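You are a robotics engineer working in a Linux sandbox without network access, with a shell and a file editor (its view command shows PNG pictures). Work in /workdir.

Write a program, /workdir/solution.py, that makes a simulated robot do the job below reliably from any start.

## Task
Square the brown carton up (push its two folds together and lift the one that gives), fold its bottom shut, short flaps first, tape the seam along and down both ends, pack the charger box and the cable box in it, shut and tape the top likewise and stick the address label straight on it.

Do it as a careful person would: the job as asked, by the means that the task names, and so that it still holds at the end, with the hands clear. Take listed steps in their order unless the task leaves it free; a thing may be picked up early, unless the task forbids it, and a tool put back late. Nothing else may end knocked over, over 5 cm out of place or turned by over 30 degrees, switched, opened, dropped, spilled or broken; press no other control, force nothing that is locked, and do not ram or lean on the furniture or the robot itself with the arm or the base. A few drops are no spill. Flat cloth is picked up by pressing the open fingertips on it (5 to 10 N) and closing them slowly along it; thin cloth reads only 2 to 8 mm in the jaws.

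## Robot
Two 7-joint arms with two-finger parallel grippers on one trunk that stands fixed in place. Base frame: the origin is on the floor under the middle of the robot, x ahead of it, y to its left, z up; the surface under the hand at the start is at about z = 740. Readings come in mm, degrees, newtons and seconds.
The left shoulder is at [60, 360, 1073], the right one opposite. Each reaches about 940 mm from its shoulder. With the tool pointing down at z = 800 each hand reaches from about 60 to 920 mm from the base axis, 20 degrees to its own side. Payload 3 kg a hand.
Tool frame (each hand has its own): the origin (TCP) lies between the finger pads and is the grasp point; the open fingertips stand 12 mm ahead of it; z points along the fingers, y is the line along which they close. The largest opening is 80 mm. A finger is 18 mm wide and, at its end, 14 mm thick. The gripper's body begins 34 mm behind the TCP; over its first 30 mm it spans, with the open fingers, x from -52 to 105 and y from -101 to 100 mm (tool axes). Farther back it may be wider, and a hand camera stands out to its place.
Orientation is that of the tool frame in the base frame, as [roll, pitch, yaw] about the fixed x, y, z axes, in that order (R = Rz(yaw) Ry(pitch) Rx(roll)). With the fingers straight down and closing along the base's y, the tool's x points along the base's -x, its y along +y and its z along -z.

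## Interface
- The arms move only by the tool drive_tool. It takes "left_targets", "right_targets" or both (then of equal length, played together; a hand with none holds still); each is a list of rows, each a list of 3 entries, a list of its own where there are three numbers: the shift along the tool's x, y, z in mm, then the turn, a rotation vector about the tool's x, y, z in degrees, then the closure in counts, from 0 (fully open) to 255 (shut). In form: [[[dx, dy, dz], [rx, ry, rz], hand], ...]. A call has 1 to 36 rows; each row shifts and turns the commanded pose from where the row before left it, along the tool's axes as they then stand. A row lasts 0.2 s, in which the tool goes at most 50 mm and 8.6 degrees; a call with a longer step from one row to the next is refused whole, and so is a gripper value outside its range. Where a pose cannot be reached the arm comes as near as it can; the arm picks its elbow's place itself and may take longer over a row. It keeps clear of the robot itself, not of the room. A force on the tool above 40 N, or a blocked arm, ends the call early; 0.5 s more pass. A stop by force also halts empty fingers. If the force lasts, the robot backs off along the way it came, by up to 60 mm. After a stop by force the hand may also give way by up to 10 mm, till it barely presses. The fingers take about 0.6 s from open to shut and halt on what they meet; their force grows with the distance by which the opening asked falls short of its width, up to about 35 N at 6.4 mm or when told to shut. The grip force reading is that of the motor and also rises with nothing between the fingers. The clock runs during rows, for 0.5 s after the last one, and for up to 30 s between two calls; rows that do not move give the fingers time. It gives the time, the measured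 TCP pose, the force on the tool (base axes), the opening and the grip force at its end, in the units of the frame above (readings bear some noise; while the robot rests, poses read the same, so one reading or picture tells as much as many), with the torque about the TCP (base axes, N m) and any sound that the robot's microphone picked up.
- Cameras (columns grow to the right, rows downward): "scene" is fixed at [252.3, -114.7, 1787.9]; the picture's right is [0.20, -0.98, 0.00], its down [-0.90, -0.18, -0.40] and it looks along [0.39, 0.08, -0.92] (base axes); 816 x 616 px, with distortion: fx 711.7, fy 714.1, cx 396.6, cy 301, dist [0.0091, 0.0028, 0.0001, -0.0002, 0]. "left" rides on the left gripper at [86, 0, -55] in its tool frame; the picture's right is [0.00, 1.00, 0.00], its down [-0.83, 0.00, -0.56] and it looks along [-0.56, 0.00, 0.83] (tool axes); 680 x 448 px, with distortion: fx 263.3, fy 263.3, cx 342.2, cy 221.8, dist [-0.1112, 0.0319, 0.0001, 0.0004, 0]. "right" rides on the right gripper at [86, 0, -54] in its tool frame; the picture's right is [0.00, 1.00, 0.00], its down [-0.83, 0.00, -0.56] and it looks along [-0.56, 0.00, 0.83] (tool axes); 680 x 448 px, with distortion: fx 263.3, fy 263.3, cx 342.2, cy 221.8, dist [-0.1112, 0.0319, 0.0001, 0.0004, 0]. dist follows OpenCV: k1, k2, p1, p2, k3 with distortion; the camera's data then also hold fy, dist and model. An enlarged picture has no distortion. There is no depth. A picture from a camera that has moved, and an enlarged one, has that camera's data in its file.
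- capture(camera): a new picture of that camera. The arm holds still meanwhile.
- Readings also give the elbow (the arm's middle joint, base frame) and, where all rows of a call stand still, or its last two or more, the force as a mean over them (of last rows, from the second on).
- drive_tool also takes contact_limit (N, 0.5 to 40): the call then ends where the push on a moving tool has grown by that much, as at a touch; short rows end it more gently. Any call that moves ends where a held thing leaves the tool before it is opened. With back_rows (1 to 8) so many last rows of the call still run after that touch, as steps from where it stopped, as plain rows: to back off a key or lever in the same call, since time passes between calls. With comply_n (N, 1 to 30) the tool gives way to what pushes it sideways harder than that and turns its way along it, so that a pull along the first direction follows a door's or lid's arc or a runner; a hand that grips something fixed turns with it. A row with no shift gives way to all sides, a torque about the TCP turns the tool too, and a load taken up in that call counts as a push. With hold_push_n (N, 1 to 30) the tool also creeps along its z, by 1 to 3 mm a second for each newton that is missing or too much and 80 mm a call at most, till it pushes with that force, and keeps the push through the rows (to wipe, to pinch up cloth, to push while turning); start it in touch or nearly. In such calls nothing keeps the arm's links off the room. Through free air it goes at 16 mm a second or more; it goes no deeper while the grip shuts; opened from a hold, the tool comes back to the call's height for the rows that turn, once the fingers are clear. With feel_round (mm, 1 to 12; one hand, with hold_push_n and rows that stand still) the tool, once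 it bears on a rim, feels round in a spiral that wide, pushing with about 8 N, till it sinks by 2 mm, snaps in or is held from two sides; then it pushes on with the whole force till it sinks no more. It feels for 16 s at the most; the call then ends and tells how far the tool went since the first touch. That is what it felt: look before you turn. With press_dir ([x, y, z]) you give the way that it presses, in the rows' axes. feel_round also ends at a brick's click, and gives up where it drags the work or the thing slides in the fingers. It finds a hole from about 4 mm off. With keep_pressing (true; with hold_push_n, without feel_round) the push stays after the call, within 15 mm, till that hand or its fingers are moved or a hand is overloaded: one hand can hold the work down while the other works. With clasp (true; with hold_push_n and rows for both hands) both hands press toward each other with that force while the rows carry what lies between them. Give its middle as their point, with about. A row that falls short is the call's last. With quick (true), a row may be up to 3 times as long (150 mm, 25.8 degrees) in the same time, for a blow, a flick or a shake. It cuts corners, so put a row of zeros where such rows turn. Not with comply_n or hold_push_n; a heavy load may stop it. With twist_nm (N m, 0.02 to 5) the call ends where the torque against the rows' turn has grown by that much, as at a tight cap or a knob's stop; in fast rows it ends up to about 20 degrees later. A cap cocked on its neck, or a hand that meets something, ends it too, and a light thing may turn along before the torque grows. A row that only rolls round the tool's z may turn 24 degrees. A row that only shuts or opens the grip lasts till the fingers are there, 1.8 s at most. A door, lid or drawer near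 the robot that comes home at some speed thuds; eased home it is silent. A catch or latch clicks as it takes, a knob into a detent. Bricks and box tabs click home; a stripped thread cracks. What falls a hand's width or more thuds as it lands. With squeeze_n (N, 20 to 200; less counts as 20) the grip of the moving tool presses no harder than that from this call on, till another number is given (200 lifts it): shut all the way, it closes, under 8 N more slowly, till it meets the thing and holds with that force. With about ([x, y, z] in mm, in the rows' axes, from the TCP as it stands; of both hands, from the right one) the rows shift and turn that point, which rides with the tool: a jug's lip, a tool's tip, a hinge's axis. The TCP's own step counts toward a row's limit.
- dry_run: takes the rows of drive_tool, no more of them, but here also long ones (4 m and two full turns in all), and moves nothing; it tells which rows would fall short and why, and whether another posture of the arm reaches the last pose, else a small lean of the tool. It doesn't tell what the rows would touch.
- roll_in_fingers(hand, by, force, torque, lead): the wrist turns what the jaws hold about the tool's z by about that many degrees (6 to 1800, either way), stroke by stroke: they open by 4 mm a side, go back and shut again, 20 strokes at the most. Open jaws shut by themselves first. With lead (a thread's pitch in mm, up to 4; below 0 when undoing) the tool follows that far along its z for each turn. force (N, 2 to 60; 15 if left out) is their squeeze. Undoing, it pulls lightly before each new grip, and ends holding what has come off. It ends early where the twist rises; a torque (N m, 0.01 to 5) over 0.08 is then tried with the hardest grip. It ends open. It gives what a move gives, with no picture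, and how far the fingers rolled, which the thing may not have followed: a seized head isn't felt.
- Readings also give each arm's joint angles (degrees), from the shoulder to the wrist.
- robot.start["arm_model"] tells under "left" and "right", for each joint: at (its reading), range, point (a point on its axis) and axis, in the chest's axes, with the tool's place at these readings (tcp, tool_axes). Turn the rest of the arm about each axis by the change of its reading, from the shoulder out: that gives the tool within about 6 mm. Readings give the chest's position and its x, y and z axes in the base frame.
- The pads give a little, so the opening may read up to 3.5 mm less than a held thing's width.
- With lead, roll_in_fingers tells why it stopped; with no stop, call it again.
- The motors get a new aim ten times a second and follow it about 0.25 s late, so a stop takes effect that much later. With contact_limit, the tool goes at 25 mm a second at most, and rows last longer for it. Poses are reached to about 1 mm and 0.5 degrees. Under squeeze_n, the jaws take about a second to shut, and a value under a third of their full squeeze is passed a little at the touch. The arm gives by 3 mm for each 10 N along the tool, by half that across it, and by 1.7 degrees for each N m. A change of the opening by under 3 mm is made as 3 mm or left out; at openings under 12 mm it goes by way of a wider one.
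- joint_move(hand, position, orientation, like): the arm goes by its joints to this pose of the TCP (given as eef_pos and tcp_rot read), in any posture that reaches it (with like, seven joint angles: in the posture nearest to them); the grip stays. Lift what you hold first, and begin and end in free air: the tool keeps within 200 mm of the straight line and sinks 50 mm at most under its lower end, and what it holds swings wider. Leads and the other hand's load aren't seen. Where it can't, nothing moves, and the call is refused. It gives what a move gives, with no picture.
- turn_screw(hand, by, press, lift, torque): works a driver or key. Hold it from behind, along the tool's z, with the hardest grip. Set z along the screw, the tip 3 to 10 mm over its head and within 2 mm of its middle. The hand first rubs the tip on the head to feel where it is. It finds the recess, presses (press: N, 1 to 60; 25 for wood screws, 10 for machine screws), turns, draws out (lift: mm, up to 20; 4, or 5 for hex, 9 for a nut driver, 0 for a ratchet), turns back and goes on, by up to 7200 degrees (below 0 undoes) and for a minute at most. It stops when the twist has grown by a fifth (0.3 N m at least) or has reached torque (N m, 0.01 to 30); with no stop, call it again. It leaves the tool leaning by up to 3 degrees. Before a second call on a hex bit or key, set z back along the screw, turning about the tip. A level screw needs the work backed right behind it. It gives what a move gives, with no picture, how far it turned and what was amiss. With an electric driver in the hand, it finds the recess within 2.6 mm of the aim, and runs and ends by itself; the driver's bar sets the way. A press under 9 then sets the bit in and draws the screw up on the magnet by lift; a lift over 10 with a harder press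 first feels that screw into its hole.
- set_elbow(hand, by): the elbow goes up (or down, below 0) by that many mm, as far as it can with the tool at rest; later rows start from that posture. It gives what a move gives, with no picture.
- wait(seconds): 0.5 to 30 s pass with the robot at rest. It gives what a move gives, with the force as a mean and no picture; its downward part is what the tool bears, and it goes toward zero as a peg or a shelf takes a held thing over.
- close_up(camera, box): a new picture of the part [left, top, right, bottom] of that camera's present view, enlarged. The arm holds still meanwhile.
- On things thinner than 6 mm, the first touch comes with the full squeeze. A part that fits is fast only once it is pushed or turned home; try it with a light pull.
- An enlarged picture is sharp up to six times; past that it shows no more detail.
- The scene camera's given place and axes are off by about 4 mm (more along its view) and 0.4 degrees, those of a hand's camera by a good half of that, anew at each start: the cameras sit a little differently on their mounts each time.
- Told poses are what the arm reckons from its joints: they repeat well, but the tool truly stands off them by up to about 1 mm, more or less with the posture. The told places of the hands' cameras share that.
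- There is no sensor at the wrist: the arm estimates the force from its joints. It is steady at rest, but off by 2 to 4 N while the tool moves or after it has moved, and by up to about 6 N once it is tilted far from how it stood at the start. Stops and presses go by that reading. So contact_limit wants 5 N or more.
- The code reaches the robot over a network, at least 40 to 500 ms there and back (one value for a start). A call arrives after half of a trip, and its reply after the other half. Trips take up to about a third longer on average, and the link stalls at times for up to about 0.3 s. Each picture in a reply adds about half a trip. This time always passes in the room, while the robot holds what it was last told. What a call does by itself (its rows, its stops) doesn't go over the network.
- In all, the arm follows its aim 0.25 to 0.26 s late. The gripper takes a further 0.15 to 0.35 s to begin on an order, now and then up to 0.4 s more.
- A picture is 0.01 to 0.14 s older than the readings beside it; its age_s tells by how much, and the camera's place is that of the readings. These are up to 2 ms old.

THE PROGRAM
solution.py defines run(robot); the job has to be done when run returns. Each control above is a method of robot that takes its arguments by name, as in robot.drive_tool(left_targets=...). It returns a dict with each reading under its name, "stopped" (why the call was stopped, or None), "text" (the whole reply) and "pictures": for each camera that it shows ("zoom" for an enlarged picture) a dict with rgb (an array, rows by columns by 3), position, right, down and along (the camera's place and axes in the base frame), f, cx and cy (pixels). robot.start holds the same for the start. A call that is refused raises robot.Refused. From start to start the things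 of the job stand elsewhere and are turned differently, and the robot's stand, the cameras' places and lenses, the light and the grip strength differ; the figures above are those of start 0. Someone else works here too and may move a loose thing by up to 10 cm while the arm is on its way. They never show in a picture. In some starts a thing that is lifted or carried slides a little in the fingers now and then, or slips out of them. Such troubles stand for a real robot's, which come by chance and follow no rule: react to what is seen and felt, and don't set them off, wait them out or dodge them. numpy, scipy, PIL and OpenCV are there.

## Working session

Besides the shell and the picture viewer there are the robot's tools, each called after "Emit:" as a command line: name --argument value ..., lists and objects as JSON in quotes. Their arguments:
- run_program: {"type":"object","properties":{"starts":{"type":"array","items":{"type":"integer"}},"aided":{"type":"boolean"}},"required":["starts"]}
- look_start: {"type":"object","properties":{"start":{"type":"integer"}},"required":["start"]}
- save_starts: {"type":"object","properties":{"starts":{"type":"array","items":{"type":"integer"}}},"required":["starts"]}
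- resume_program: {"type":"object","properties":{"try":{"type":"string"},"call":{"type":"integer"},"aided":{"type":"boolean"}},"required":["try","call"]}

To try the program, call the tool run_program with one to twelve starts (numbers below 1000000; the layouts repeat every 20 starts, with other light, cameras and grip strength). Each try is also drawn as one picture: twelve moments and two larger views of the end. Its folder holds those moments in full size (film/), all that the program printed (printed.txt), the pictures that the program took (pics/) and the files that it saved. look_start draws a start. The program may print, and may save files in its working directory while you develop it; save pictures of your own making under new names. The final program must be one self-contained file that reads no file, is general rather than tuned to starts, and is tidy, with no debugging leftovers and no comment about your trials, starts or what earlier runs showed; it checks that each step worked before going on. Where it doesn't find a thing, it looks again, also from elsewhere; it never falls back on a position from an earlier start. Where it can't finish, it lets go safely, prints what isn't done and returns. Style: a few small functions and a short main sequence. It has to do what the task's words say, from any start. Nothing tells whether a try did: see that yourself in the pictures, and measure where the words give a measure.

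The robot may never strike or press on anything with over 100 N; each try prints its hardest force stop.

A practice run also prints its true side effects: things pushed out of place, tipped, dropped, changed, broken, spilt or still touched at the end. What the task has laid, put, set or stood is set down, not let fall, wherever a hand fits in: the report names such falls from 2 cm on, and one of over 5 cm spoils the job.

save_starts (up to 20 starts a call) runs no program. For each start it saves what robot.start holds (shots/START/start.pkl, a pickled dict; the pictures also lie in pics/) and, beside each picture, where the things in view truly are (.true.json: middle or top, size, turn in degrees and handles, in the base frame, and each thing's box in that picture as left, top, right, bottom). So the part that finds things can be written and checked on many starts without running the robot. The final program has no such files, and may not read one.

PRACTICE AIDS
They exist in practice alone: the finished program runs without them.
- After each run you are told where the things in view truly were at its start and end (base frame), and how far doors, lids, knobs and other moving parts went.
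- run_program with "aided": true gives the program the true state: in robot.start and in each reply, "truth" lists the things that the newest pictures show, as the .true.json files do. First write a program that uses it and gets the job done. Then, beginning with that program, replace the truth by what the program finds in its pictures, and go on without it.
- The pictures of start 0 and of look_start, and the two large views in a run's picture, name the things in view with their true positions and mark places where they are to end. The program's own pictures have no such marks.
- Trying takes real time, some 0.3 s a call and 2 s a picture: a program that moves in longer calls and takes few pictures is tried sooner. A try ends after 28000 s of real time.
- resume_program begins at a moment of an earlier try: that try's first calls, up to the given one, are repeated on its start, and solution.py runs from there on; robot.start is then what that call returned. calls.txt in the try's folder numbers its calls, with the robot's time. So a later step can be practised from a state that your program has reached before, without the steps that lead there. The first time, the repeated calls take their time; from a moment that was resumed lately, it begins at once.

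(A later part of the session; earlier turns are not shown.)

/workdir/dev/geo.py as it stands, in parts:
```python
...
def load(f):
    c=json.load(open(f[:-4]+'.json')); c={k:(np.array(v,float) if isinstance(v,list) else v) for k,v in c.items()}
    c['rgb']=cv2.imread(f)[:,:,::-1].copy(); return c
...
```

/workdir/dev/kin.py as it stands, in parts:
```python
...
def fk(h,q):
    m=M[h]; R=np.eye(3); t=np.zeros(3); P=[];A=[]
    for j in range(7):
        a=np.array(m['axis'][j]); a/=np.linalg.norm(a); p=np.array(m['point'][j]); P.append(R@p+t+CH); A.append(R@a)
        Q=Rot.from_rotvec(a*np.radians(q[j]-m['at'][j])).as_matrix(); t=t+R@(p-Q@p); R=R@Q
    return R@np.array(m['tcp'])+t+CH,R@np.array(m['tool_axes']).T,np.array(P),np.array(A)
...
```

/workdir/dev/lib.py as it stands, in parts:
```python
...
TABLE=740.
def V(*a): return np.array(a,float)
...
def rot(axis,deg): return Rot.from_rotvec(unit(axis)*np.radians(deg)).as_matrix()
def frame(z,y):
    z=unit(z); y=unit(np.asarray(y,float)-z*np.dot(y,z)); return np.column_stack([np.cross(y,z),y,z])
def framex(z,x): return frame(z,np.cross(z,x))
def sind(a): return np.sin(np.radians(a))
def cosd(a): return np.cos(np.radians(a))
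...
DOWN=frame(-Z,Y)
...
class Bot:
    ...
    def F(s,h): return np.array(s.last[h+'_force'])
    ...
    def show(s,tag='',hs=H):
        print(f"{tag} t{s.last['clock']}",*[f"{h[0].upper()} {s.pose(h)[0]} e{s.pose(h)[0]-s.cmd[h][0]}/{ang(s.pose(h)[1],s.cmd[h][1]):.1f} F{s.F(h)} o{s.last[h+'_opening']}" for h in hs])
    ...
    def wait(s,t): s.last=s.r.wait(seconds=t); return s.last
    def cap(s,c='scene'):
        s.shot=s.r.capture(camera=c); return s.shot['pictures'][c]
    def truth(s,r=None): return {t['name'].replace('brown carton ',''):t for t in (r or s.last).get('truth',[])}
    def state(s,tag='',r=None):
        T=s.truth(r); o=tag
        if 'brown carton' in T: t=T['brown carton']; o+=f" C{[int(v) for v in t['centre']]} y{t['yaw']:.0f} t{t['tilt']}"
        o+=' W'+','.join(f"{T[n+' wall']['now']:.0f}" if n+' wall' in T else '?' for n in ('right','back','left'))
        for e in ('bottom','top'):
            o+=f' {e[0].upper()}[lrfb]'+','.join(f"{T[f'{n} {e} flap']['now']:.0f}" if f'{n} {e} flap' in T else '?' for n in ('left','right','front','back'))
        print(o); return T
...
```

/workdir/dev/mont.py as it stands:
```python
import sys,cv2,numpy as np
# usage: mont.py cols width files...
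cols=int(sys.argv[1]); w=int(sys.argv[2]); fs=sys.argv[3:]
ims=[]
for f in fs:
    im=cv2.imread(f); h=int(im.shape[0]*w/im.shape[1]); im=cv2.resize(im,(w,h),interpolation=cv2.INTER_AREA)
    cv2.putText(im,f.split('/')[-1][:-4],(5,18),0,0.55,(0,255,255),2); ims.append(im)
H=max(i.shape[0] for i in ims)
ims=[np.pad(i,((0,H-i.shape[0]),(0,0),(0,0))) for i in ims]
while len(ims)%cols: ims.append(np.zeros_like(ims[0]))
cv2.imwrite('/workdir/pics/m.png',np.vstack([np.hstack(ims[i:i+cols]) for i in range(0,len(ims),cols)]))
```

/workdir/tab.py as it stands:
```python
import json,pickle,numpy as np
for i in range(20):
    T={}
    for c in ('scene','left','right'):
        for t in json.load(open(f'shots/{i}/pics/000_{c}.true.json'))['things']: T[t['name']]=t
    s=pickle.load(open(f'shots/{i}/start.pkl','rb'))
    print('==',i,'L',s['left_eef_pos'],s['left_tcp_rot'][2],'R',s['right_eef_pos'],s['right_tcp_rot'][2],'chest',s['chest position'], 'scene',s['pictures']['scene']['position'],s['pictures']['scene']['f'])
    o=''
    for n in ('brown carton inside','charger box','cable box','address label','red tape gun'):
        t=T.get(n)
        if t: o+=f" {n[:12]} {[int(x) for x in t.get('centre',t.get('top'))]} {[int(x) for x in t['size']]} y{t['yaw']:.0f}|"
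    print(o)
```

View /workdir/start0/pics/000_scene.png

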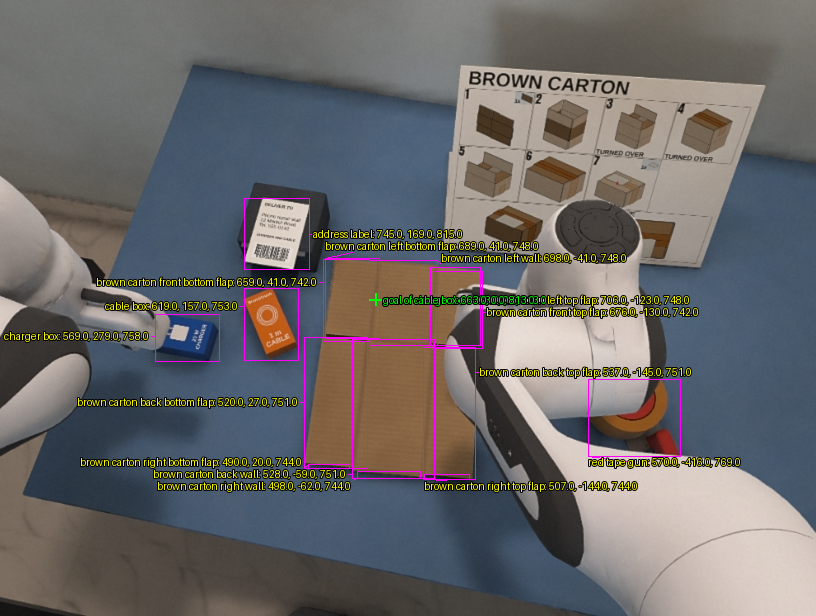

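```bash
cd /workdir; python3 tab.py; python3 -c "
import json
print(json.dumps(json.load(open('shots/9/pics/000_scene.true.json')))[:5000])"; ls pics; ls runs/017_start9 runs/017_start9/*; cat runs/017_start9/calls.txt; cat runs/017_start9/printed.txt
```

```text
== 0 L [463.5, 268.7, 1055.0] -180.0 R [566.6, -223.0, 993.8] 180.0 chest [-0.2, 0.1, 1073.1] scene [ 252.3 -114.7 1787.9] 711.7
 brown carton [663, 0, 813] [188, 128] y-174| charger box [569, 279, 758] [52, 85, 36] y1| cable box [619, 157, 753] [48, 100, 26] y-54| address labe [745, 169, 815] [76, 114, 0] y-89| red tape gun [570, -416, 769] [307, 125, 58] y28|
== 1 L [526.0, 245.5, 1082.0] 179.9 R [597.9, -290.9, 1019.1] 180.0 chest [0.2, 0.0, 1072.9] scene [ 117.9 1142.1 1828.4] 834.2
 brown carton [586, -108, 813] [188, 128] y-107| charger box [653, 101, 758] [52, 85, 36] y-41| cable box [710, 241, 753] [48, 100, 26] y-124| address labe [876, 153, 815] [76, 114, 0] y-79| red tape gun [645, -484, 769] [307, 125, 58] y7|
== 2 L [479.0, 76.6, 1056.9] -179.9 R [500.9, -271.6, 1036.3] 180.0 chest [-0.0, -0.1, 1073.1] scene [ -40.9 -580.6 1356.2] 834.2
 brown carton [484, -181, 813] [188, 128] y-149| charger box [693, -116, 758] [52, 85, 36] y-159| cable box [649, 62, 753] [48, 100, 26] y147| address labe [775, 77, 815] [76, 114, 0] y-97|
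== 3 L [494.8, 169.2, 1064.3] -180.0 R [620.4, -316.7, 1077.1] 180.0 chest [0.0, 0.1, 1073.0] scene [ 187.8 -631.3 1494.9] 757.5
 brown carton [614, -195, 813] [188, 128] y-108| charger box [616, 23, 758] [52, 85, 36] y47| cable box [456, 166, 753] [48, 100, 26] y154| address labe [795, 62, 815] [76, 114, 0] y-104|
== 4 L [555.6, 143.7, 979.8] 180.0 R [531.7, -433.4, 1061.2] -179.9 chest [0.1, -0.0, 1073.2] scene [  55.7 -690.6 1382.1] 795.2
 brown carton [493, -274, 813] [188, 128] y-34| charger box [738, -102, 758] [52, 85, 36] y-131| cable box [573, 122, 753] [48, 100, 26] y-129| address labe [810, 75, 815] [76, 114, 0] y-72| red tape gun [579, -603, 769] [307, 125, 58] y37|
== 5 L [605.5, 247.5, 988.5] 180.0 R [469.6, -220.0, 1030.9] 180.0 chest [-0.1, -0.0, 1072.9] scene [ 493.4   36.5 1750.2] 480.4
 brown carton [568, -83, 813] [188, 128] y-103| charger box [717, 146, 758] [52, 85, 36] y157| cable box [605, 235, 753] [48, 100, 26] y-81| address labe [857, 233, 815] [76, 114, 0] y-69| red tape gun [686, -416, 769] [307, 125, 58] y21|
== 6 L [603.2, 236.9, 1020.4] -180.0 R [499.0, -261.0, 1071.9] -179.9 chest [-0.1, 0.1, 1073.0] scene [   9.8 -606.6 1355.3] 703.1
 brown carton [528, -153, 813] [188, 128] y154| charger box [702, -45, 758] [52, 85, 36] y81| cable box [649, 147, 753] [48, 100, 26] y-76| address labe [798, 146, 815] [76, 114, 0] y-70|
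== 7 L [420.9, 574.0, 1079.9] 180.0 R [456.5, -318.6, 975.9] -179.9 chest [0.1, 0.1, 1072.9] scene [ 275.   675.8 1671.2] 834.2
 brown carton [576, -255, 813] [188, 128] y-101| charger box [544, -63, 758] [52, 85, 36] y44| cable box [656, 88, 753] [48, 100, 26] y119| address labe [804, 49, 815] [76, 114, 0] y-93|
== 8 L [648.2, 198.3, 1017.0] -179.9 R [489.8, -223.1, 1032.1] 180.0 chest [-0.0, 0.1, 1073.1] scene [ 483.9 -667.6 1501.1] 647.2
 brown carton [660, -141, 813] [188, 128] y-79| charger box [671, 39, 758] [52, 85, 36] y-14| cable box [580, 174, 753] [48, 100, 26] y94| address labe [802, 161, 815] [76, 114, 0] y-90| red tape gun [639, -507, 769] [307, 125, 58] y30|
== 9 L [610.8, 183.5, 1011.7] -179.9 R [497.8, -207.1, 977.8] -179.9 chest [-0.0, -0.0, 1072.8] scene [  90.3 -651.  1369.2] 759.9
 brown carton [527, -130, 813] [188, 128] y-123| charger box [603, 125, 758] [52, 85, 36] y133| cable box [490, 240, 753] [48, 100, 26] y-102| address labe [748, 83, 815] [76, 114, 0] y-93|
== 10 L [523.4, 271.1, 1010.5] -179.9 R [605.6, -173.8, 1027.9] 180.0 chest [0.2, 0.0, 1073.0] scene [ 311.7 -656.2 1330.6] 806.7
 brown carton [616, -30, 813] [188, 128] y-139| charger box [675, 171, 758] [52, 85, 36] y-16| cable box [578, 282, 753] [48, 100, 26] y-177| address labe [801, 230, 815] [76, 114, 0] y-70|
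== 11 L [497.0, 149.5, 1073.1] -179.9 R [571.9, -374.7, 993.4] -179.9 chest [-0.0, 0.1, 1072.9] scene [ -88.2 1468.4 2202.7] 834.2
 brown carton [621, -187, 813] [188, 128] y-103| charger box [524, 29, 758] [52, 85, 36] y-130| cable box [668, -18, 753] [48, 100, 26] y81| address labe [700, 161, 815] [76, 114, 0] y-116| red tape gun [684, -622, 769] [307, 125, 58] y-9|
== 12 L [639.7, 208.6, 1009.0] 180.0 R [465.0, -361.9, 1080.1] 180.0 chest [-0.0, 0.0, 1072.9] scene [-218.2 -770.3 1543.6] 834.2
 brown carton [577, -202, 813] [188, 128] y140| charger box [635, -15, 758] [52, 85, 36] y-5| cable box [591, 129, 753] [48, 100, 26] y128| address labe [798, 35, 815] [76, 114, 0] y-90| red tape gun [528, -566, 769] [307, 125, 58] y17|
== 13 L [489.3, 200.3, 1045.4] -180.0 R [616.9, -252.8, 1033.5] -179.9 chest [0.1, -0.0, 1073.1] scene [ 159.6 -667.5 1401.3] 715.9
 brown carton [638, -144, 813] [188, 128] y-129| charger box [599, 78, 758] [52, 85, 36] y-46| cable box [597, 228, 753] [48, 100, 26] y134| address labe [786, 141, 815] [76, 114, 0] y-105|
== 14 L [622.4, 308.0, 1015.2] -179.9 R [646.4, -246.9, 1079.2] 180.0 chest [-0.1, -0.0, 1072.9] scene [  23.5 -710.4 1725.3] 834.2
 brown carton [605, -106, 813] [188, 128] y-120| charger box [671, 66, 758] [52, 85, 36] y-154| cable box [504, 129, 753] [48, 100, 26] y124| address labe [808, 165, 815] [76, 114, 0] y-121|
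== 15 L [579.1, 171.0, 1082.3] 180.0 R [457.5, -258.6, 1033.5] 180.0 chest [-0.1, -0.1, 1073.1] scene [ 233.4 -752.9 1381.9] 734.3
 brown carton [648, -210, 813] [188, 128] y-118| charger box [636, -27, 758] [52, 85, 36] y107| cable box [625, 155, 753] [48, 100, 26] y114| address labe [748, 156, 815] [76, 114, 0] y-74|
== 16 L [498.9, 147.8, 1046.3] -179.9 R [550.6, -269.9, 981.8] 180.0 chest [-0.1, -0.0, 1073.0] scene [ 200.7 -738.8 1896.4] 834.2
 brown carton [522, -182, 813] [188, 128] y-116| charger box [678, -17, 758] [52, 85, 36] y-112| cable box [555, 198, 753] [48, 100, 26] y-86| address labe [759, 140, 815] [76, 114, 0] y-109|
== 17 L [581.2, 320.2, 1083.2] 179.9 R [474.9, -232.5, 1082.8] 180.0 chest [0.1, 0.1, 1073.2] scene [ 418.9 -553.9 1508.6] 675.0
 brown carton [735, -93, 813] [188, 128] y153| charger box [745, 94, 758] [52, 85, 36] y-85| cable box [757, 239, 753] [48, 100, 26] y6| address labe [860, 173, 815] [76, 114, 0] y-113| red tape gun [692, -442, 769] [307, 125, 58] y16|
== 18 L [429.7, 306.6, 1057.8] 179.6 R [542.2, -103.6, 1084.1] 180.0 chest [0.2, -0.1, 1073.1] scene [ 368.3 -620.  1457.4] 691.2
 brown carton [592, 42, 813] [188, 128] y-166| charger box [480, 192, 758] [52, 85, 36] y-118| cable box [508, 335, 753] [48, 100, 26] y-173| address labe [836, 187, 815] [76, 114, 0] y-73|
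== 19 L [512.8, 153.3, 978.5] 180.0 R [591.7, -318.0, 1073.5] -180.0 chest [-0.0, -0.1, 1072.9] scene [-377.2 1372.2 2075.8] 834.2
 brown carton [643, -104, 813] [188, 128] y-153| charger box [685, 84, 758] [52, 85, 36] y145| cable box [565, 226, 753] [48, 100, 26] y127| address labe [840, 136, 815] [76, 114, 0] y-78| red tape gun [828, -489, 769] [307, 125, 58] y-1|
{"time_s": 0.0, "things": [{"name": "brown carton", "centre": [564.0, -154.0, 742.0], "size": [200.0, 101.0, 4.0], "yaw": -123.0, "tilt": 0, "foot_top_z": [740.0, 743.0]}, {"name": "charger box", "centre": [603.0, 125.0, 758.0], "size": [52.0, 85.0, 36.0], "yaw": 133.0, "tilt": 0, "foot_top_z": [740.0, 776.0], "box": [257, 223, 305, 278]}, {"name": "brown carton inside", "top": [527.0, -130.0, 813.0], "size": [188.0, 128.0], "yaw": -123.0}, {"name": "cable box", "centre": [490.0, 240.0, 753.0], "size": [48.0, 100.0, 26.0], "yaw": -102.0, "tilt": 0, "foot_top_z": [740.0, 766.0], "box": [131, 226, 211, 276]}, {"name": "address label", "centre": [748.0, 83.0, 815.0], "size": [76.0, 114.0, 0.0], "yaw": -93.0, "tilt": 0, "foot_top_z": [814.0, 816.0], "box": [355, 204, 369, 214]}, {"name": "brown carton back wall", "centre": [489.0, -271.0, 751.0], "moves": "turns", "axis": [-0.84, 0.54, 0.0], "pivot": [435.0, -356.0, 749.0], "now": 178.0, "shut_open": [90.0, 0.0], "box": [358, 378, 496, 538]}, {"name": "brown carton back bottom flap", "centre": [416.0, -225.0, 751.0], "handles": [[376.0, -238.0, 751.0]], "moves": "turns", "axis": [-0.54, -0.84, 0.0], "pivot": [446.0, -244.0, 751.0], "now": 0.0, "shut_open": [90.0, 0.0], "box": [298, 391, 390, 547]}, {"name": "brown carton right wall", "centre": [473.0, -297.0, 744.0], "moves": "turns", "axis": [-0.84, 0.54, 0.0], "pivot": [511.0, -238.0, 743.0], "now": 2.0, "shut_open":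 [90.0, 0.0], "box": [394, 521, 491, 540]}, {"name": "brown carton left wall", "centre": [581.0, -128.0, 748.0], "moves": "turns", "axis": [-0.84, 0.54, 0.0], "pivot": [543.0, -187.0, 749.0], "now": 2.0, "shut_open": [90.0, 0.0], "box": [346, 308, 442, 388]}, {"name": "brown carton right bottom flap", "centre": [403.0, -252.0, 744.0], "handles": [[392.0, -219.0, 743.0]], "moves": "turns", "axis": [0.54, 0.84, -0.03], "pivot": [433.0, -272.0, 744.0], "now": -0.0, "shut_open": [90.0, 0.0], "box": [320, 535, 390, 549]}, {"name": "brown carton front bottom flap", "centre": [492.0, -107.0, 742.0], "handles": [[486.0, -65.0, 742.0]], "moves": "turns", "axis": [0.54, 0.84, 0.0], "pivot": [522.0, -126.0, 742.0], "now": 0.0, "shut_open": [90.0, 0.0], "box": [289, 327, 359, 438]}, {"name": "brown carton back top flap", "centre": [562.0, -318.0, 751.0], "handles": [[585.0, -333.0, 751.0]], "moves": "turns", "axis": [0.54, 0.84, 0.0], "pivot": [532.0, -299.0, 751.0], "now": 0.0, "shut_open": [90.0, 0.0], "box": [446, 371, 564, 517]}, {"name": "brown carton left bottom flap", "centre": [511.0, -84.0, 748.0], "handles": [[476.0, -88.0, 749.0]], "moves": "turns", "axis": [-0.54, -0.84, 0.03], "pivot": [541.0, -103.0, 748.0], "now": 0.0, "shut_open": [90.0, 0.0], "box": [291, 318, 362, 397]}, {"name": "brown carton right top flap", "centre": [542.0, -341.0, 744.0], "handles": [[565.0, -356.0, 744.0]], "moves": "turns", "axis": [-0.54, -0.84, 0.03], "pivot": [512.0, -322.0, 744.0], "now": -0.0, "shut_open": [90.0, 0.0], "box": [495, 507, 559, 520]}, {"name": "brown carton front top flap", "centre": [637.0, -200.0, 742.0], "handles": [[660.0, -215.0, 742.0]], "moves": "turns", "axis": [-0.54, -0.84, 0.0], "pivot": [607.0, -181.0, 742.0], "now": 0.0, "shut_open": [90.0, 0.0], "box": [446,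 306, 501, 379]}, {"name": "brown carton left top flap", "centre": [650.0, -173.0, 748.0], "handles": [[673.0, -187.0, 748.0]], "moves": "turns", "axis": [0.54, 0.84, -0.03], "pivot": [620.0, -153.0, 748.0], "now": 0.0, "shut_open": [90.0, 0.0], "box": [417, 303, 499, 378]}]}
all_scene.png
m.png
runs/017_start9/calls.txt
runs/017_start9/film.png
runs/017_start9/printed.txt
runs/017_start9/solution.py

runs/017_start9:
calls.txt
film
film.png
pics
printed.txt
solution.py

runs/017_start9/film:
00_0s.png
01_6s.png
02_12s.png
03_18s.png
04_23s.png
05_25s.png
06_30s.png
07_32s.png
08_36s.png
09_36s.png
10_56s.png
11_57s.png

runs/017_start9/pics:
000_left.json
000_left.png
000_right.json
000_right.png
000_scene.json
000_scene.png
009_scene.json
009_scene.png
015_scene.json
015_scene.png
017_scene.json
017_scene.png
019_scene.json
019_scene.png
021_scene.json
021_scene.png
023_scene.json
023_scene.png
025_scene.json
025_scene.png
027_scene.json
027_scene.png
029_scene.json
029_scene.png
030_scene.json
030_scene.png
033_scene.json
033_scene.png
1 2.8 s drive_tool
2 4.6 s drive_tool
3 6.3 s drive_tool
4 8.9 s drive_tool
5 10.1 s drive_tool
6 11.8 s drive_tool
7 11.8 s capture
8 14.8 s drive_tool
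9 16.2 s drive_tool
10 18.3 s drive_tool
11 20.5 s drive_tool
12 20.6 s capture
13 22.8 s drive_tool
14 22.8 s capture
15 25.0 s drive_tool
16 25.1 s capture
17 27.3 s drive_tool
18 27.4 s capture
19 29.6 s drive_tool
20 29.6 s capture
21 31.8 s drive_tool
22 31.9 s capture
23 34.1 s drive_tool
24 34.1 s capture
25 35.7 s drive_tool
26 35.7 s capture
27 35.8 s capture
28 56.4 s wait
29 56.5 s capture
moved C[486, -65, 742] y-94 t0 W2,178,2 B[lrfb]0,?,0,0 T[lrfb]0,?,0,0
16 L21,3 R21,1 C[487, -64, 742] y-94 t0 W15,165,15 B[lrfb]0,-0,0,0 T[lrfb]0,-0,0,0
45 L14,-1 R14,8 C[486, -63, 742] y-94 t0 W44,136,44 B[lrfb]0,-0,0,0 T[lrfb]0,-0,0,0
65 L4,8 R11,5 C[487, -55, 742] y-94 t0 W60,120,60 B[lrfb]0,-0,0,0 T[lrfb]0,-0,0,0
80 L10,9 R11,13 C[487, -54, 742] y-94 t0 W75,105,75 B[lrfb]0,-0,0,0 T[lrfb]0,-0,0,0
95 L11,7 R8,22 C[488, -55, 742] y-94 t0 W90,90,90 B[lrfb]0,-0,0,0 T[lrfb]0,-0,0,0
110 L-1,-2 R-5,18 C[487, -55, 742] y-94 t0 W106,74,106 B[lrfb]0,-0,0,0 T[lrfb]0,-0,0,0
130 L0,-2 R-0,5 C[484, -69, 742] y-94 t0 W132,48,132 B[lrfb]0,-0,0,0 T[lrfb]0,-0,0,0
   !! stopped in row 5 (right hand): the force on the tool passed its limit at 46 N (the readings are from after the stop); the commanded pose is now the measured one
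150 L-0,-0 R-1,3 C[489, -55, 742] y-94 t0 W135,45,135 B[lrfb]0,-0,0,0 T[lrfb]0,-0,0,0
free C[489, -55, 742] y-94 t0 W135,45,135 B[lrfb]0,-0,0,0 T[lrfb]0,-0,0,0
later C[489, -55, 742] y-94 t0 W135,45,135 B[lrfb]-0,0,0,0 T[lrfb]-0,0,0,0
```

```bash
cd /workdir; ls runs/00[2-6]*/pics | grep -v json | head -80; cat runs/002_start15/solution.py | tail -30
```

```text
runs/002_start15/pics:
000_left.png
000_right.png
000_scene.png
001_zoom.png
002_zoom.png

runs/003_start15/pics:
000_left.png
000_right.png
000_scene.png
001_zoom.png
002_zoom.png
004_right.png
005_left.png
006_zoom.png
007_zoom.png

runs/004_start15/pics:
000_left.png
000_right.png
000_scene.png
002_right.png
003_zoom.png
006_zoom.png
008_zoom.png
010_zoom.png
011_zoom.png

runs/005_start15/pics:
000_left.png
000_right.png
000_scene.png
006_zoom.png
008_zoom.png
011_zoom.png
013_zoom.png

runs/006_start7/pics:
000_left.png
000_right.png
000_scene.png
import numpy as np, cv2, json
def run(robot):
    print(json.dumps(robot.start.get('truth'))[:300])
    r=robot.close_up(camera='scene', box=[490,100,816,480])
    print(r['text'])
    r=robot.close_up(camera='scene', box=[560,440,816,616])
    print(r['text'])
    print({k:v for k,v in r['pictures']['zoom'].items() if k!='rgb'}, r['pictures']['zoom']['rgb'].shape)
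```

```bash
cd /workdir; python3 dev/mont.py 2 700 runs/003_start15/pics/006_zoom.png runs/003_start15/pics/007_zoom.png runs/003_start15/pics/001_zoom.png runs/003_start15/pics/002_zoom.png
```

```text
(no output)
```

View /workdir/pics/m.png

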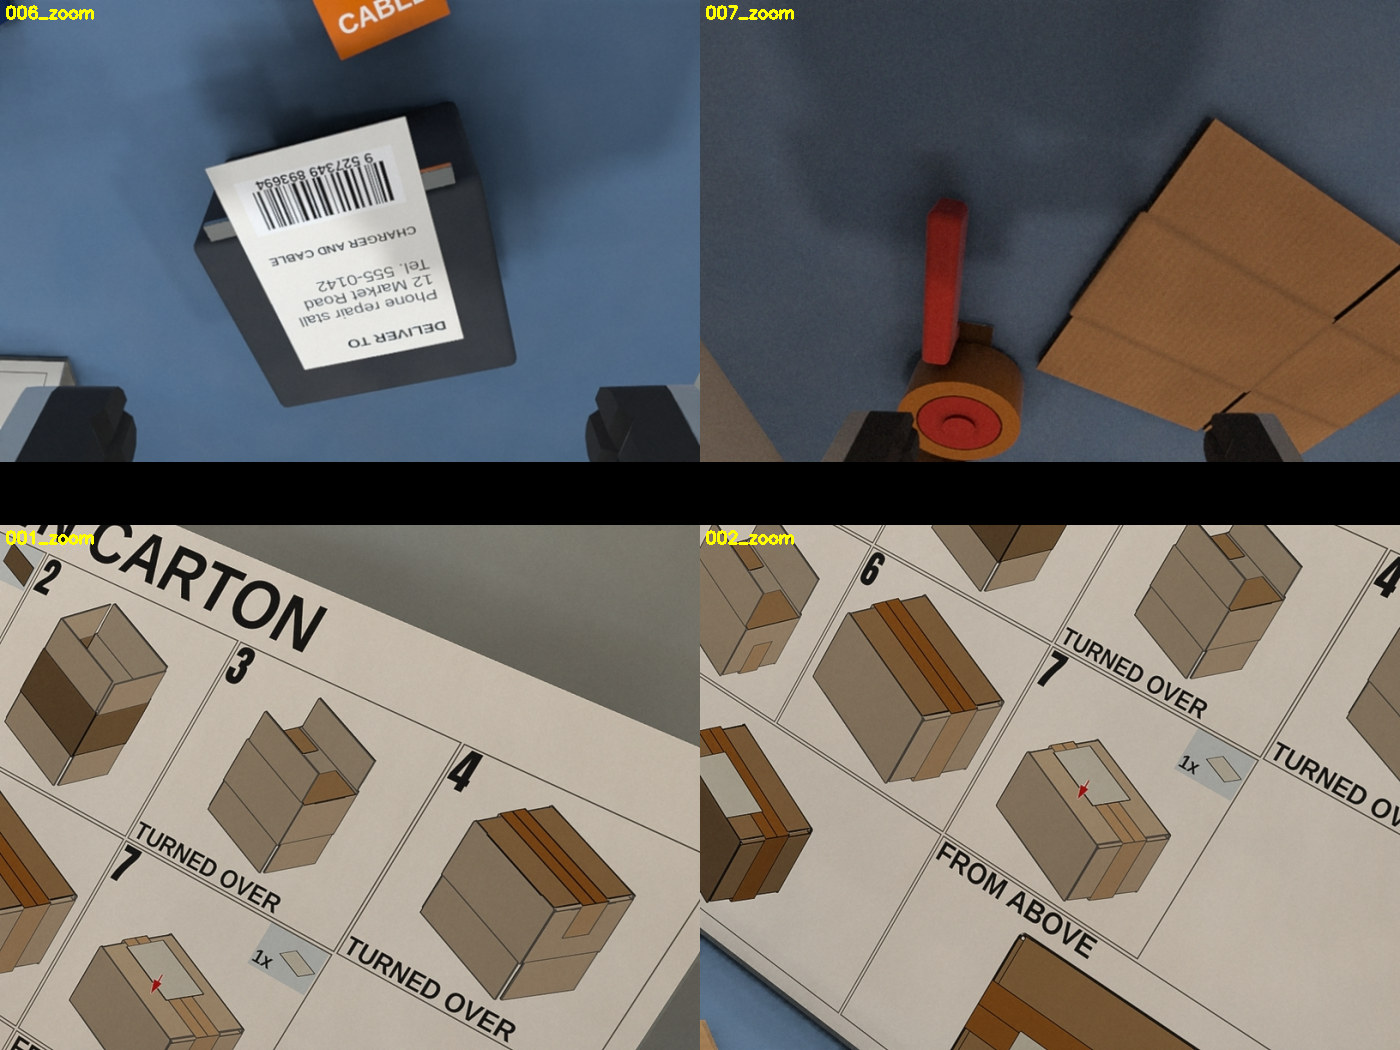

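```bash
cd /workdir; python3 dev/mont.py 3 520 runs/004_start15/pics/0{03,06,08,10,11}_zoom.png runs/005_start15/pics/0{06,08,11,13}_zoom.png; ls runs/01[1-6]*/pics | grep -v json | tr '\n' ' '
```

```text
runs/011_start9/pics: 000_left.png 000_right.png 000_scene.png 001_scene.png 006_scene.png 008_scene.png 010_scene.png 012_scene.png 014_scene.png  runs/012_start9/pics: 000_left.png 000_right.png 000_scene.png 006_scene.png 008_scene.png 010_scene.png 012_scene.png 014_scene.png 016_scene.png 018_scene.png 020_scene.png 022_scene.png 024_scene.png 026_scene.png 030_scene.png  runs/013_start9/pics: 000_left.png 000_right.png 000_scene.png 003_right.png 007_right.png 010_right.png 011_scene.png 017_scene.png  runs/014_start9/pics: 000_left.png 000_right.png 000_scene.png 013_zoom.png 015_zoom.png 017_zoom.png 020_zoom.png 022_zoom.png 026_zoom.png 029_zoom.png 031_zoom.png  runs/015_start9/pics: 015_zoom.png 019_zoom.png 025_zoom.png 029_zoom.png 035_zoom.png 039_zoom.png 045_zoom.png 049_zoom.png  runs/016_start4/pics: 000_left.png 000_right.png 000_scene.png 
```

View /workdir/pics/m.png

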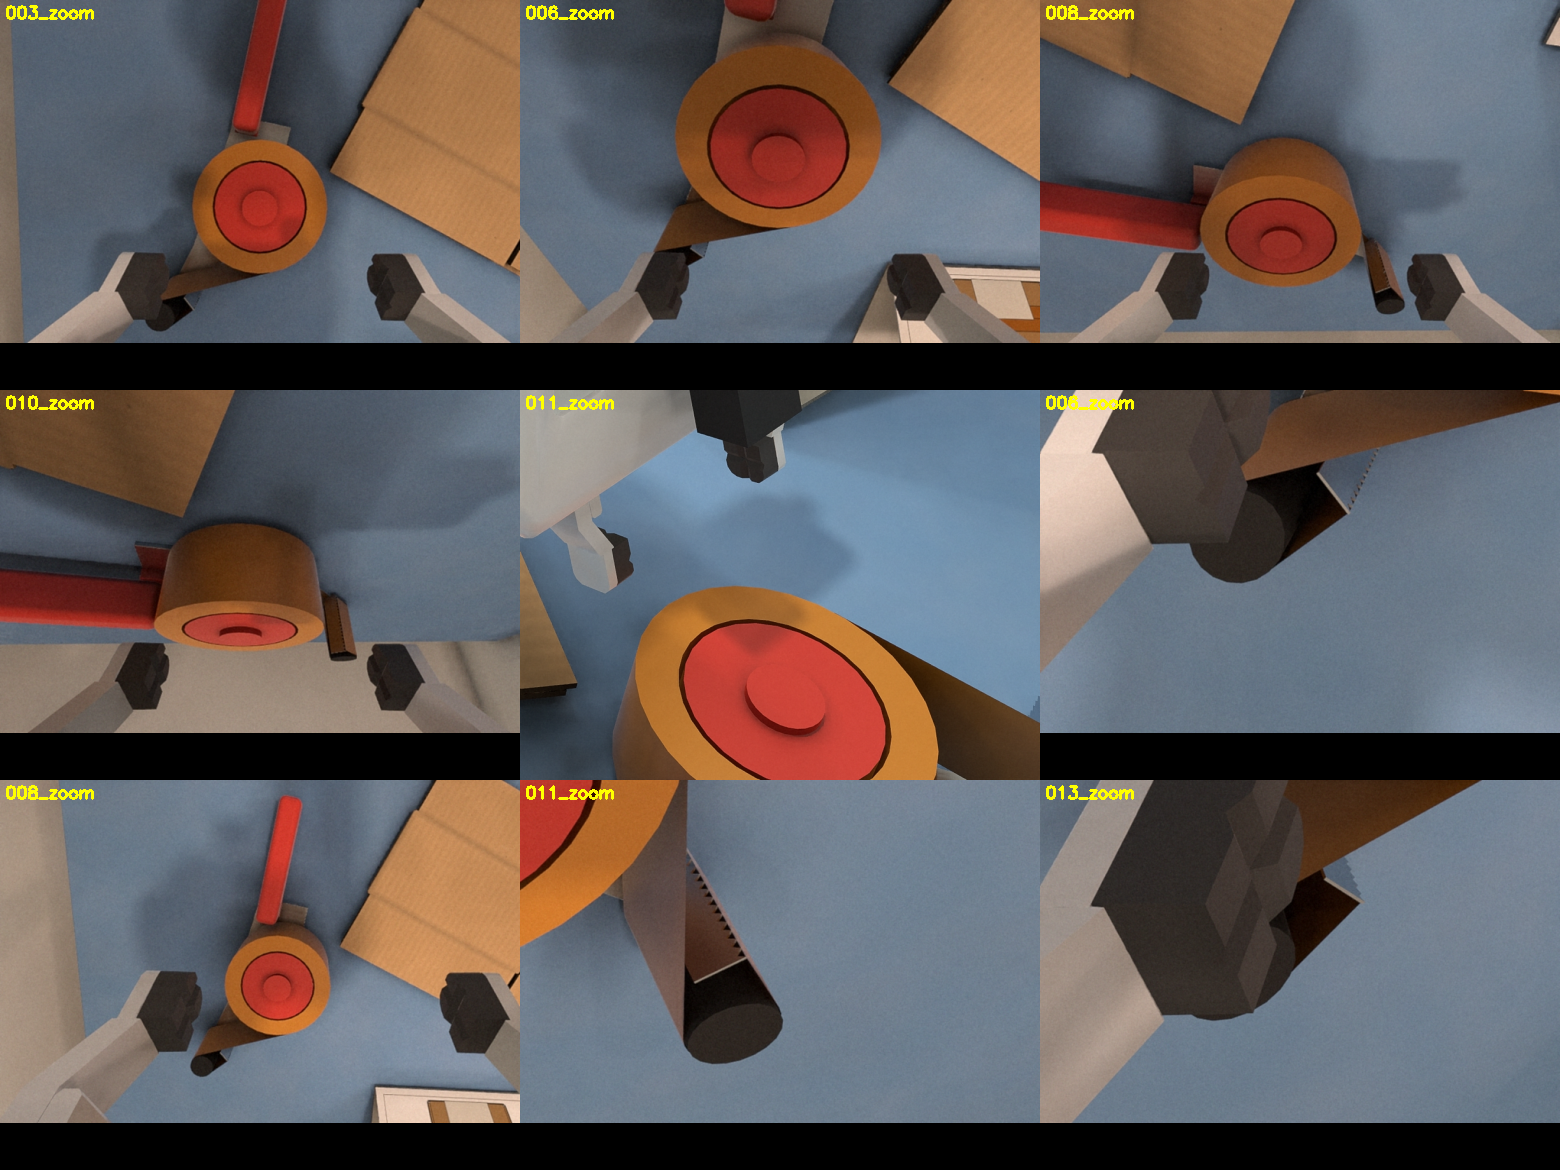

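```bash
cd /workdir; cat > dev/sq.py <<'E'
def square(b,M,u,over=133,dwell=3):
    A=M-100*u; B=M+100*u
    Rl=framex(-Z*cosd(3)+u*sind(3),-u); Rr=framex(-Z,u)
    L=lambda d,z=1.8:(A+u*d+Z*z-Rl@V(-9,0,12),Rl)
    Rp=lambda P:(P-Rr@V(-9,0,12),Rr)
    def arc(a,pre): return Rp(B+Z*3+(140-pre)*(u*cosd(a)+Z*sind(a))+Z*np.interp(a,[2,12],[0.8,0]))
    b.go(left=L(-10,60),right=Rp(B+150*u+60*Z),gl=50,gr=50)
    b.go(left=L(-10),right=arc(2,-10),step=20,rest=1)
    b.go(left=L(11),right=arc(2,11),step=3,rest=1)
    def both(a):
        d=np.interp(a,[8,25],[11,3])
        if a>48: d=min(d,(59/np.tan(np.radians(a))-3/sind(a)-40+1) if a<100 else -56-(a-100)*12)
        return L(max(d,-170),np.interp(a,[100,110],[1.8,100])), arc(a,np.interp(a,[8,25,45,60,100,125],[11,6,6,8,8,2]))
    a0=2
    for a1 in (16,45,80,110,over):
        S=[both(a) for a in np.linspace(a0,a1,9)[1:]]; a0=a1
        r=b.go(left=[s[0] for s in S],right=[s[1] for s in S],rest=1)
        if r['stopped']: return
    b.cap(); b.state(f"{a1} L{b.F('left')@-u:.0f},{b.F('left')[2]:.0f} R{b.F('right')@u:.0f},{b.F('right')[2]:.0f}",b.shot)
    b.wait(dwell)
    b.go(right=[arc(a,np.interp(a,[90,120],[-4,0])) for a in np.linspace(over,80,18)[1:]])
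    b.go(right=(b.cmd['right'][0]+Z*60+u*60,Rr),rest=2)
def side_pose(P,n,e,beta):
    R=framex(-n*cosd(beta)-e*sind(beta),-e*cosd(beta)+n*sind(beta))
    return P-R@V(-9,0,12),R
def tip(b,G,n,half,corners,G1,psi0,turn,pre=6,beta=45,tilt=0):
    """clasp at G across n (points to the left hand), turn about n, end above G1"""
    def poses(C,psi,gap,phi=0):
        out=[]
        for s in (1,-1):
            T=rot(n,phi)@rot(np.cross(n,Z),tilt); e=rot(n,psi0)@Z
            out.append(side_pose(C+s*n*(half+gap),T@(s*n),T@e,beta))
        return out
    def go(S,**k): return b.go(left=[s[0] for s in S],right=[s[1] for s in S],**k)
    go([poses(G+Z*100,0,50)],gl=50,gr=50); go([poses(G,0,50)]); go([poses(G,0,10)],rest=1); b.show('open')
    go([poses(G,0,-pre)],step=4,rest=2); b.show('clasp')
    S=[]
    for f in np.linspace(0,1,19):
        low=min((rot(n,f*turn)@c)[2] for c in corners)
        C=G+(G1-G)*f; C[2]=TABLE-low+8
        S.append(poses(C,0,-pre,f*turn))
    go(S,rest=1); b.show('turned'); b.cap(); b.state('air',b.shot)
    C[2]-=9; go([poses(C,0,-pre,turn)],step=4,rest=1); b.show('down')
    go([poses(C,0,15,turn)],step=6); go([poses(C+Z*20,0,60,turn)])
E
cat > dev/e1.py <<'E'
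def run(robot):
    b=Bot(robot); b.quiet=True
    t=b.truth()['brown carton']; u=V(cosd(t['yaw']),sind(t['yaw']),0); w=np.cross(Z,u)
    M=V(*t['centre'][:2],TABLE)
    b.go(left=(M+70*u+Z*200,DOWN),right=(V(450,-500,1000),DOWN))
    R=frame(-Z,-u)
    b.go(left=(M+70*u+Z*40,R),rest=1)
    b.go(left=(M+70*u+Z*18,R),step=5,rest=1)
    M=V(480,-60,TABLE); u=-Y
    b.go(left=(M+70*u+Z*18,DOWN),step=15,turn=4,rest=1)
    b.go(left=(M+70*u+Z*100,DOWN)); b.go(left=(M-130*u+Z*100,DOWN))
    b.cap(); t=b.state('moved',b.shot)['brown carton']
    u=V(cosd(t['yaw']),sind(t['yaw']),0); M=V(*t['centre'][:2],TABLE)
    square(b,M,u,dwell=20)
    b.cap(); T=b.state('free',b.shot); t=T['brown carton']; th=T['left wall']['now']
    u=V(cosd(t['yaw']),sind(t['yaw']),0); M=V(*t['centre'][:2],TABLE); w=np.cross(Z,u)
    h=100; G=M+Z*h+u*(h-3)/np.tan(np.radians(th))
    corners=[w*a+Z*(z-h) for a in (-122,122) for z in (0,143)]
    tip(b,G,-u,103/sind(th) if 0 else 103,corners,G+w*30,-45,90,tilt=(90-th))
    b.cap(); b.state('stand',b.shot)
E
cat dev/lib.py dev/sq.py dev/e1.py > solution.py
python3 - <<'E'
import sys; sys.path.insert(0,'dev')
from lib import *
n=Y; print(rot(np.cross(n,Z),15)@Z, rot(n,-45)@Z)
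E
```

```text
[ 0.  -0.3  1. ] [-0.7  0.   0.7]
```

Emit:
run_program --starts '[9]' --aided true

```text
start 9: the program ran to its end; ended at 71 s after 30 calls; force stops 0; side effects: none; picture: runs/018_start9/film.png
truly, at the start (base frame, mm): brown carton middle [564.0, -154.0, 742.0], turned -123.0 degrees; charger box middle [603.0, 125.0, 758.0], turned 133.0 degrees; brown carton inside top [527.0, -130.0, 813.0], turned -123.0 degrees; cable box middle [490.0, 240.0, 753.0], turned -102.0 degrees; address label middle [748.0, 83.0, 815.0], turned -93.0 degrees; brown carton back wall middle [489.0, -271.0, 751.0], turned to 178.0 degrees (shut 90.0, open 0.0); brown carton back bottom flap middle [416.0, -225.0, 751.0], turned to 0.0 degrees (shut 90.0, open 0.0); brown carton right wall middle [473.0, -297.0, 744.0], turned to 2.0 degrees (shut 90.0, open 0.0); brown carton left wall middle [581.0, -128.0, 748.0], turned to 2.0 degrees (shut 90.0, open 0.0); brown carton right bottom flap middle [403.0, -252.0, 744.0], turned to -0.0 degrees (shut 90.0, open 0.0); brown carton front bottom flap middle [492.0, -107.0, 742.0], turned to 0.0 degrees (shut 90.0, open 0.0); brown carton back top flap middle [562.0, -318.0, 751.0], turned to 0.0 degrees (shut 90.0, open 0.0); brown carton left bottom flap middle [511.0, -84.0, 748.0], turned to 0.0 degrees (shut 90.0, open 0.0); brown carton right top flap middle [542.0, -341.0, 744.0], turned to -0.0 degrees (shut 90.0, open 0.0); brown carton front top flap middle [637.0, -200.0, 742.0], turned to 0.0 degrees (shut 90.0, open 0.0); brown carton left top flap middle [650.0, -173.0, 748.0], turned to 0.0 degrees (shut 90.0, open 0.0)
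truly, at the end (base frame, mm): brown carton middle [486.0, -48.0, 742.0], turned -103.0 degrees; charger box middle [609.0, 139.0, 758.0], turned 119.0 degrees; cable box middle [490.0, 240.0, 753.0], turned -102.0 degrees; address label middle [748.0, 83.0, 815.0], turned -93.0 degrees; brown carton left wall middle [507.0, 42.0, 813.0], turned to 82.6 degrees (shut 90.0, open 0.0); brown carton right top flap middle [542.0, -174.0, 813.0], turned to 1.5 degrees (shut 90.0, open 0.0); brown carton left top flap middle [588.0, 23.0, 813.0], turned to 0.1 degrees (shut 90.0, open 0.0); brown carton right wall middle [461.0, -156.0, 813.0], turned to 82.6 degrees (shut 90.0, open 0.0); brown carton left bottom flap middle [427.0, 61.0, 813.0], turned to -0.0 degrees (shut 90.0, open 0.0); brown carton right bottom flap middle [381.0, -137.0, 813.0], turned to -0.0 degrees (shut 90.0, open 0.0); brown carton back top flap middle [566.0, -85.0, 884.0], turned to 0.0 degrees (shut 90.0, open 0.0); brown carton back wall middle [482.0, -66.0, 884.0], turned to 97.4 degrees (shut 90.0, open 0.0); brown carton back bottom flap middle [398.0, -46.0, 884.0], turned to 0.0 degrees (shut 90.0, open 0.0); brown carton front top flap middle [570.0, -68.0, 742.0], turned to 0.5 degrees (shut 90.0, open 0.0); brown carton front bottom flap middle [402.0, -29.0, 742.0], turned to 0.1 degrees (shut 90.0, open 0.0); label feeder middle [774.0, 82.0, 777.0], turned -93.0 degrees
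truly, parts that move: brown carton back wall turns from 90 (shut) to 0 (open) degrees: 178 at the start, 45 to 178 on the way, 97.4 at the end; brown carton back bottom flap turns from 90 (shut) to 0 (open) degrees: 0 at the start, 0 to 0 on the way, 0 at the end; brown carton right wall turns from 90 (shut) to 0 (open) degrees: 2 at the start, 2 to 135 on the way, 82.6 at the end; brown carton left wall turns from 90 (shut) to 0 (open) degrees: 2 at the start, 2 to 135 on the way, 82.6 at the end; brown carton right bottom flap turns from 90 (shut) to 0 (open) degrees: -0 at the start, -0 to -0 on the way, -0 at the end; brown carton front bottom flap turns from 90 (shut) to 0 (open) degrees: 0 at the start, 0 to 0.1 on the way, 0.1 at the end; brown carton back top flap turns from 90 (shut) to 0 (open) degrees: 0 at the start, 0 to 0 on the way, 0 at the end; brown carton left bottom flap turns from 90 (shut) to 0 (open) degrees: 0 at the start, 0 to 0 on the way, -0 at the end
moved C[491, -69, 742] y-98 t0 W2,178,2 B[lrfb]0,?,0,0 T[lrfb]0,?,0,0
133 L-0,1 R0,3 C[490, -73, 742] y-98 t0 W135,45,135 B[lrfb]0,-0,0,0 T[lrfb]0,-0,0,0
free C[490, -71, 742] y-98 t0 W92,88,92 B[lrfb]-0,0,?,0 T[lrfb]-0,0,0,0
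   !! right hand out of reach, approached as far as the arm can: row 1 (row 1: joint 4, 6 at its end (1 is at the shoulder); short by 23.0 mm and 1.0 degrees)
   !! right hand out of reach, approached as far as the arm can: row 1 (row 1: joint 4, 6 at its end (1 is at the shoulder); short by 30.0 mm and 0.0 degrees)
open t61.1 L [510.   85.4 884.2] e[0. 0. 0.]/0.0 F[ 0.5  1.9 -1.4] o49.9 R [ 464.1 -232.1  928.6] e[0. 0. 0.]/0.0 F[ 0.1 -4.4  1.6] o49.9
   !! right hand out of reach, approached as far as the arm can: row 3 (row 3: joint 4, 6 at its end (1 is at the shoulder); short by 5.0 mm and 1.0 degrees)
clasp t62.3 L [509.3  80.9 880.4] e[0. 0. 0.]/0.0 F[ 0.3  1.6 -0.6] o49.9 R [ 460.5 -228.2  923.7] e[0. 0. 0.]/0.0 F[ 1.4 -4.   1.4] o49.9
   !! right hand out of reach, approached as far as the arm can: row 1 (row 1: joint 6 at its end (1 is at the shoulder); short by 28.0 mm and 1.0 degrees)
turned t63.1 L [507.4  68.7 869. ] e[0. 0. 0.]/0.0 F[ 1.1  3.1 -0.7] o49.9 R [ 461.3 -227.1  921.6] e[0. 0. 0.]/0.0 F[ 0.5 -3.4  0.1] o49.9
air C[490, -71, 742] y-98 t0 W?,88,92 B[lrfb]-0,?,0,0 T[lrfb]-0,?,0,0
down t68.3 L [539.3  42.  863.7] e[2.6 3.  1.2]/0.6 F[-0.2  5.3 -0.8] o49.9 R [ 507.  -185.6  862.2] e[ 0.3 -3.  -0.3]/0.3 F[-2.3 -0.9 -0.2] o49.9
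stand C[486, -48, 742] y-103 t0 W83,97,83 B[lrfb]-0,-0,0,0 T[lrfb]0,2,0,0
```

```bash
cd /workdir
python3 - <<'E'
import sys; sys.path.insert(0,'dev')
from kin import *
np.set_printoptions(precision=1, suppress=True, linewidth=200)
for h in M:
    print(h, np.array(M[h]['range']).tolist(), M[h]['at'])
    x,R,P,A=fk(h,np.zeros(7)); print(x,R); print(np.hstack([P,A]))
E
```

```text
left [[-164.0, 164.0], [-99.0, 99.0], [-164.0, 164.0], [6.0, 174.0], [-164.0, 164.0], [-33.0, 179.0], [-209.0, 119.0]] [5.16, -22.38, 7.27, 144.36, 3.29, 57.94, 10.12]
[ -27.9  359.9 1980.1] [[ 1.  0. -0.]
 [-0.  1. -0.]
 [ 0.  0.  1.]]
[[  60.   360.  1073.     0.     0.    -1. ]
 [  60.   360.  1073.    -0.     1.     0. ]
 [  60.   360.  1389.     0.     0.    -1. ]
 [ 142.5  360.  1389.    -0.     1.     0. ]
 [  60.   360.  1773.1    0.     0.    -1. ]
 [  60.   360.  1773.1   -0.     1.     0. ]
 [ -27.9  360.  1880.1    0.     0.    -1. ]]
right [[-164.0, 164.0], [-99.0, 99.0], [-164.0, 164.0], [6.0, 174.0], [-164.0, 164.0], [-33.0, 179.0], [-209.0, 119.0]] [10.37, 1.49, 4.75, 128.9, -0.12, 49.6, 15.26]
[ -27.9 -360.  1980.1] [[ 1.  0.  0.]
 [-0.  1.  0.]
 [-0. -0.  1.]]
[[  60.  -360.  1073.     0.     0.     1. ]
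 [  60.  -360.  1073.    -0.     1.     0. ]
 [  60.  -360.  1389.     0.     0.     1. ]
 [ 142.5 -360.  1389.     0.     1.     0. ]
 [  60.  -360.  1773.1    0.    -0.     1. ]
 [  60.  -360.  1773.1    0.     1.     0. ]
 [ -27.9 -360.  1880.1    0.     0.     1. ]]
```

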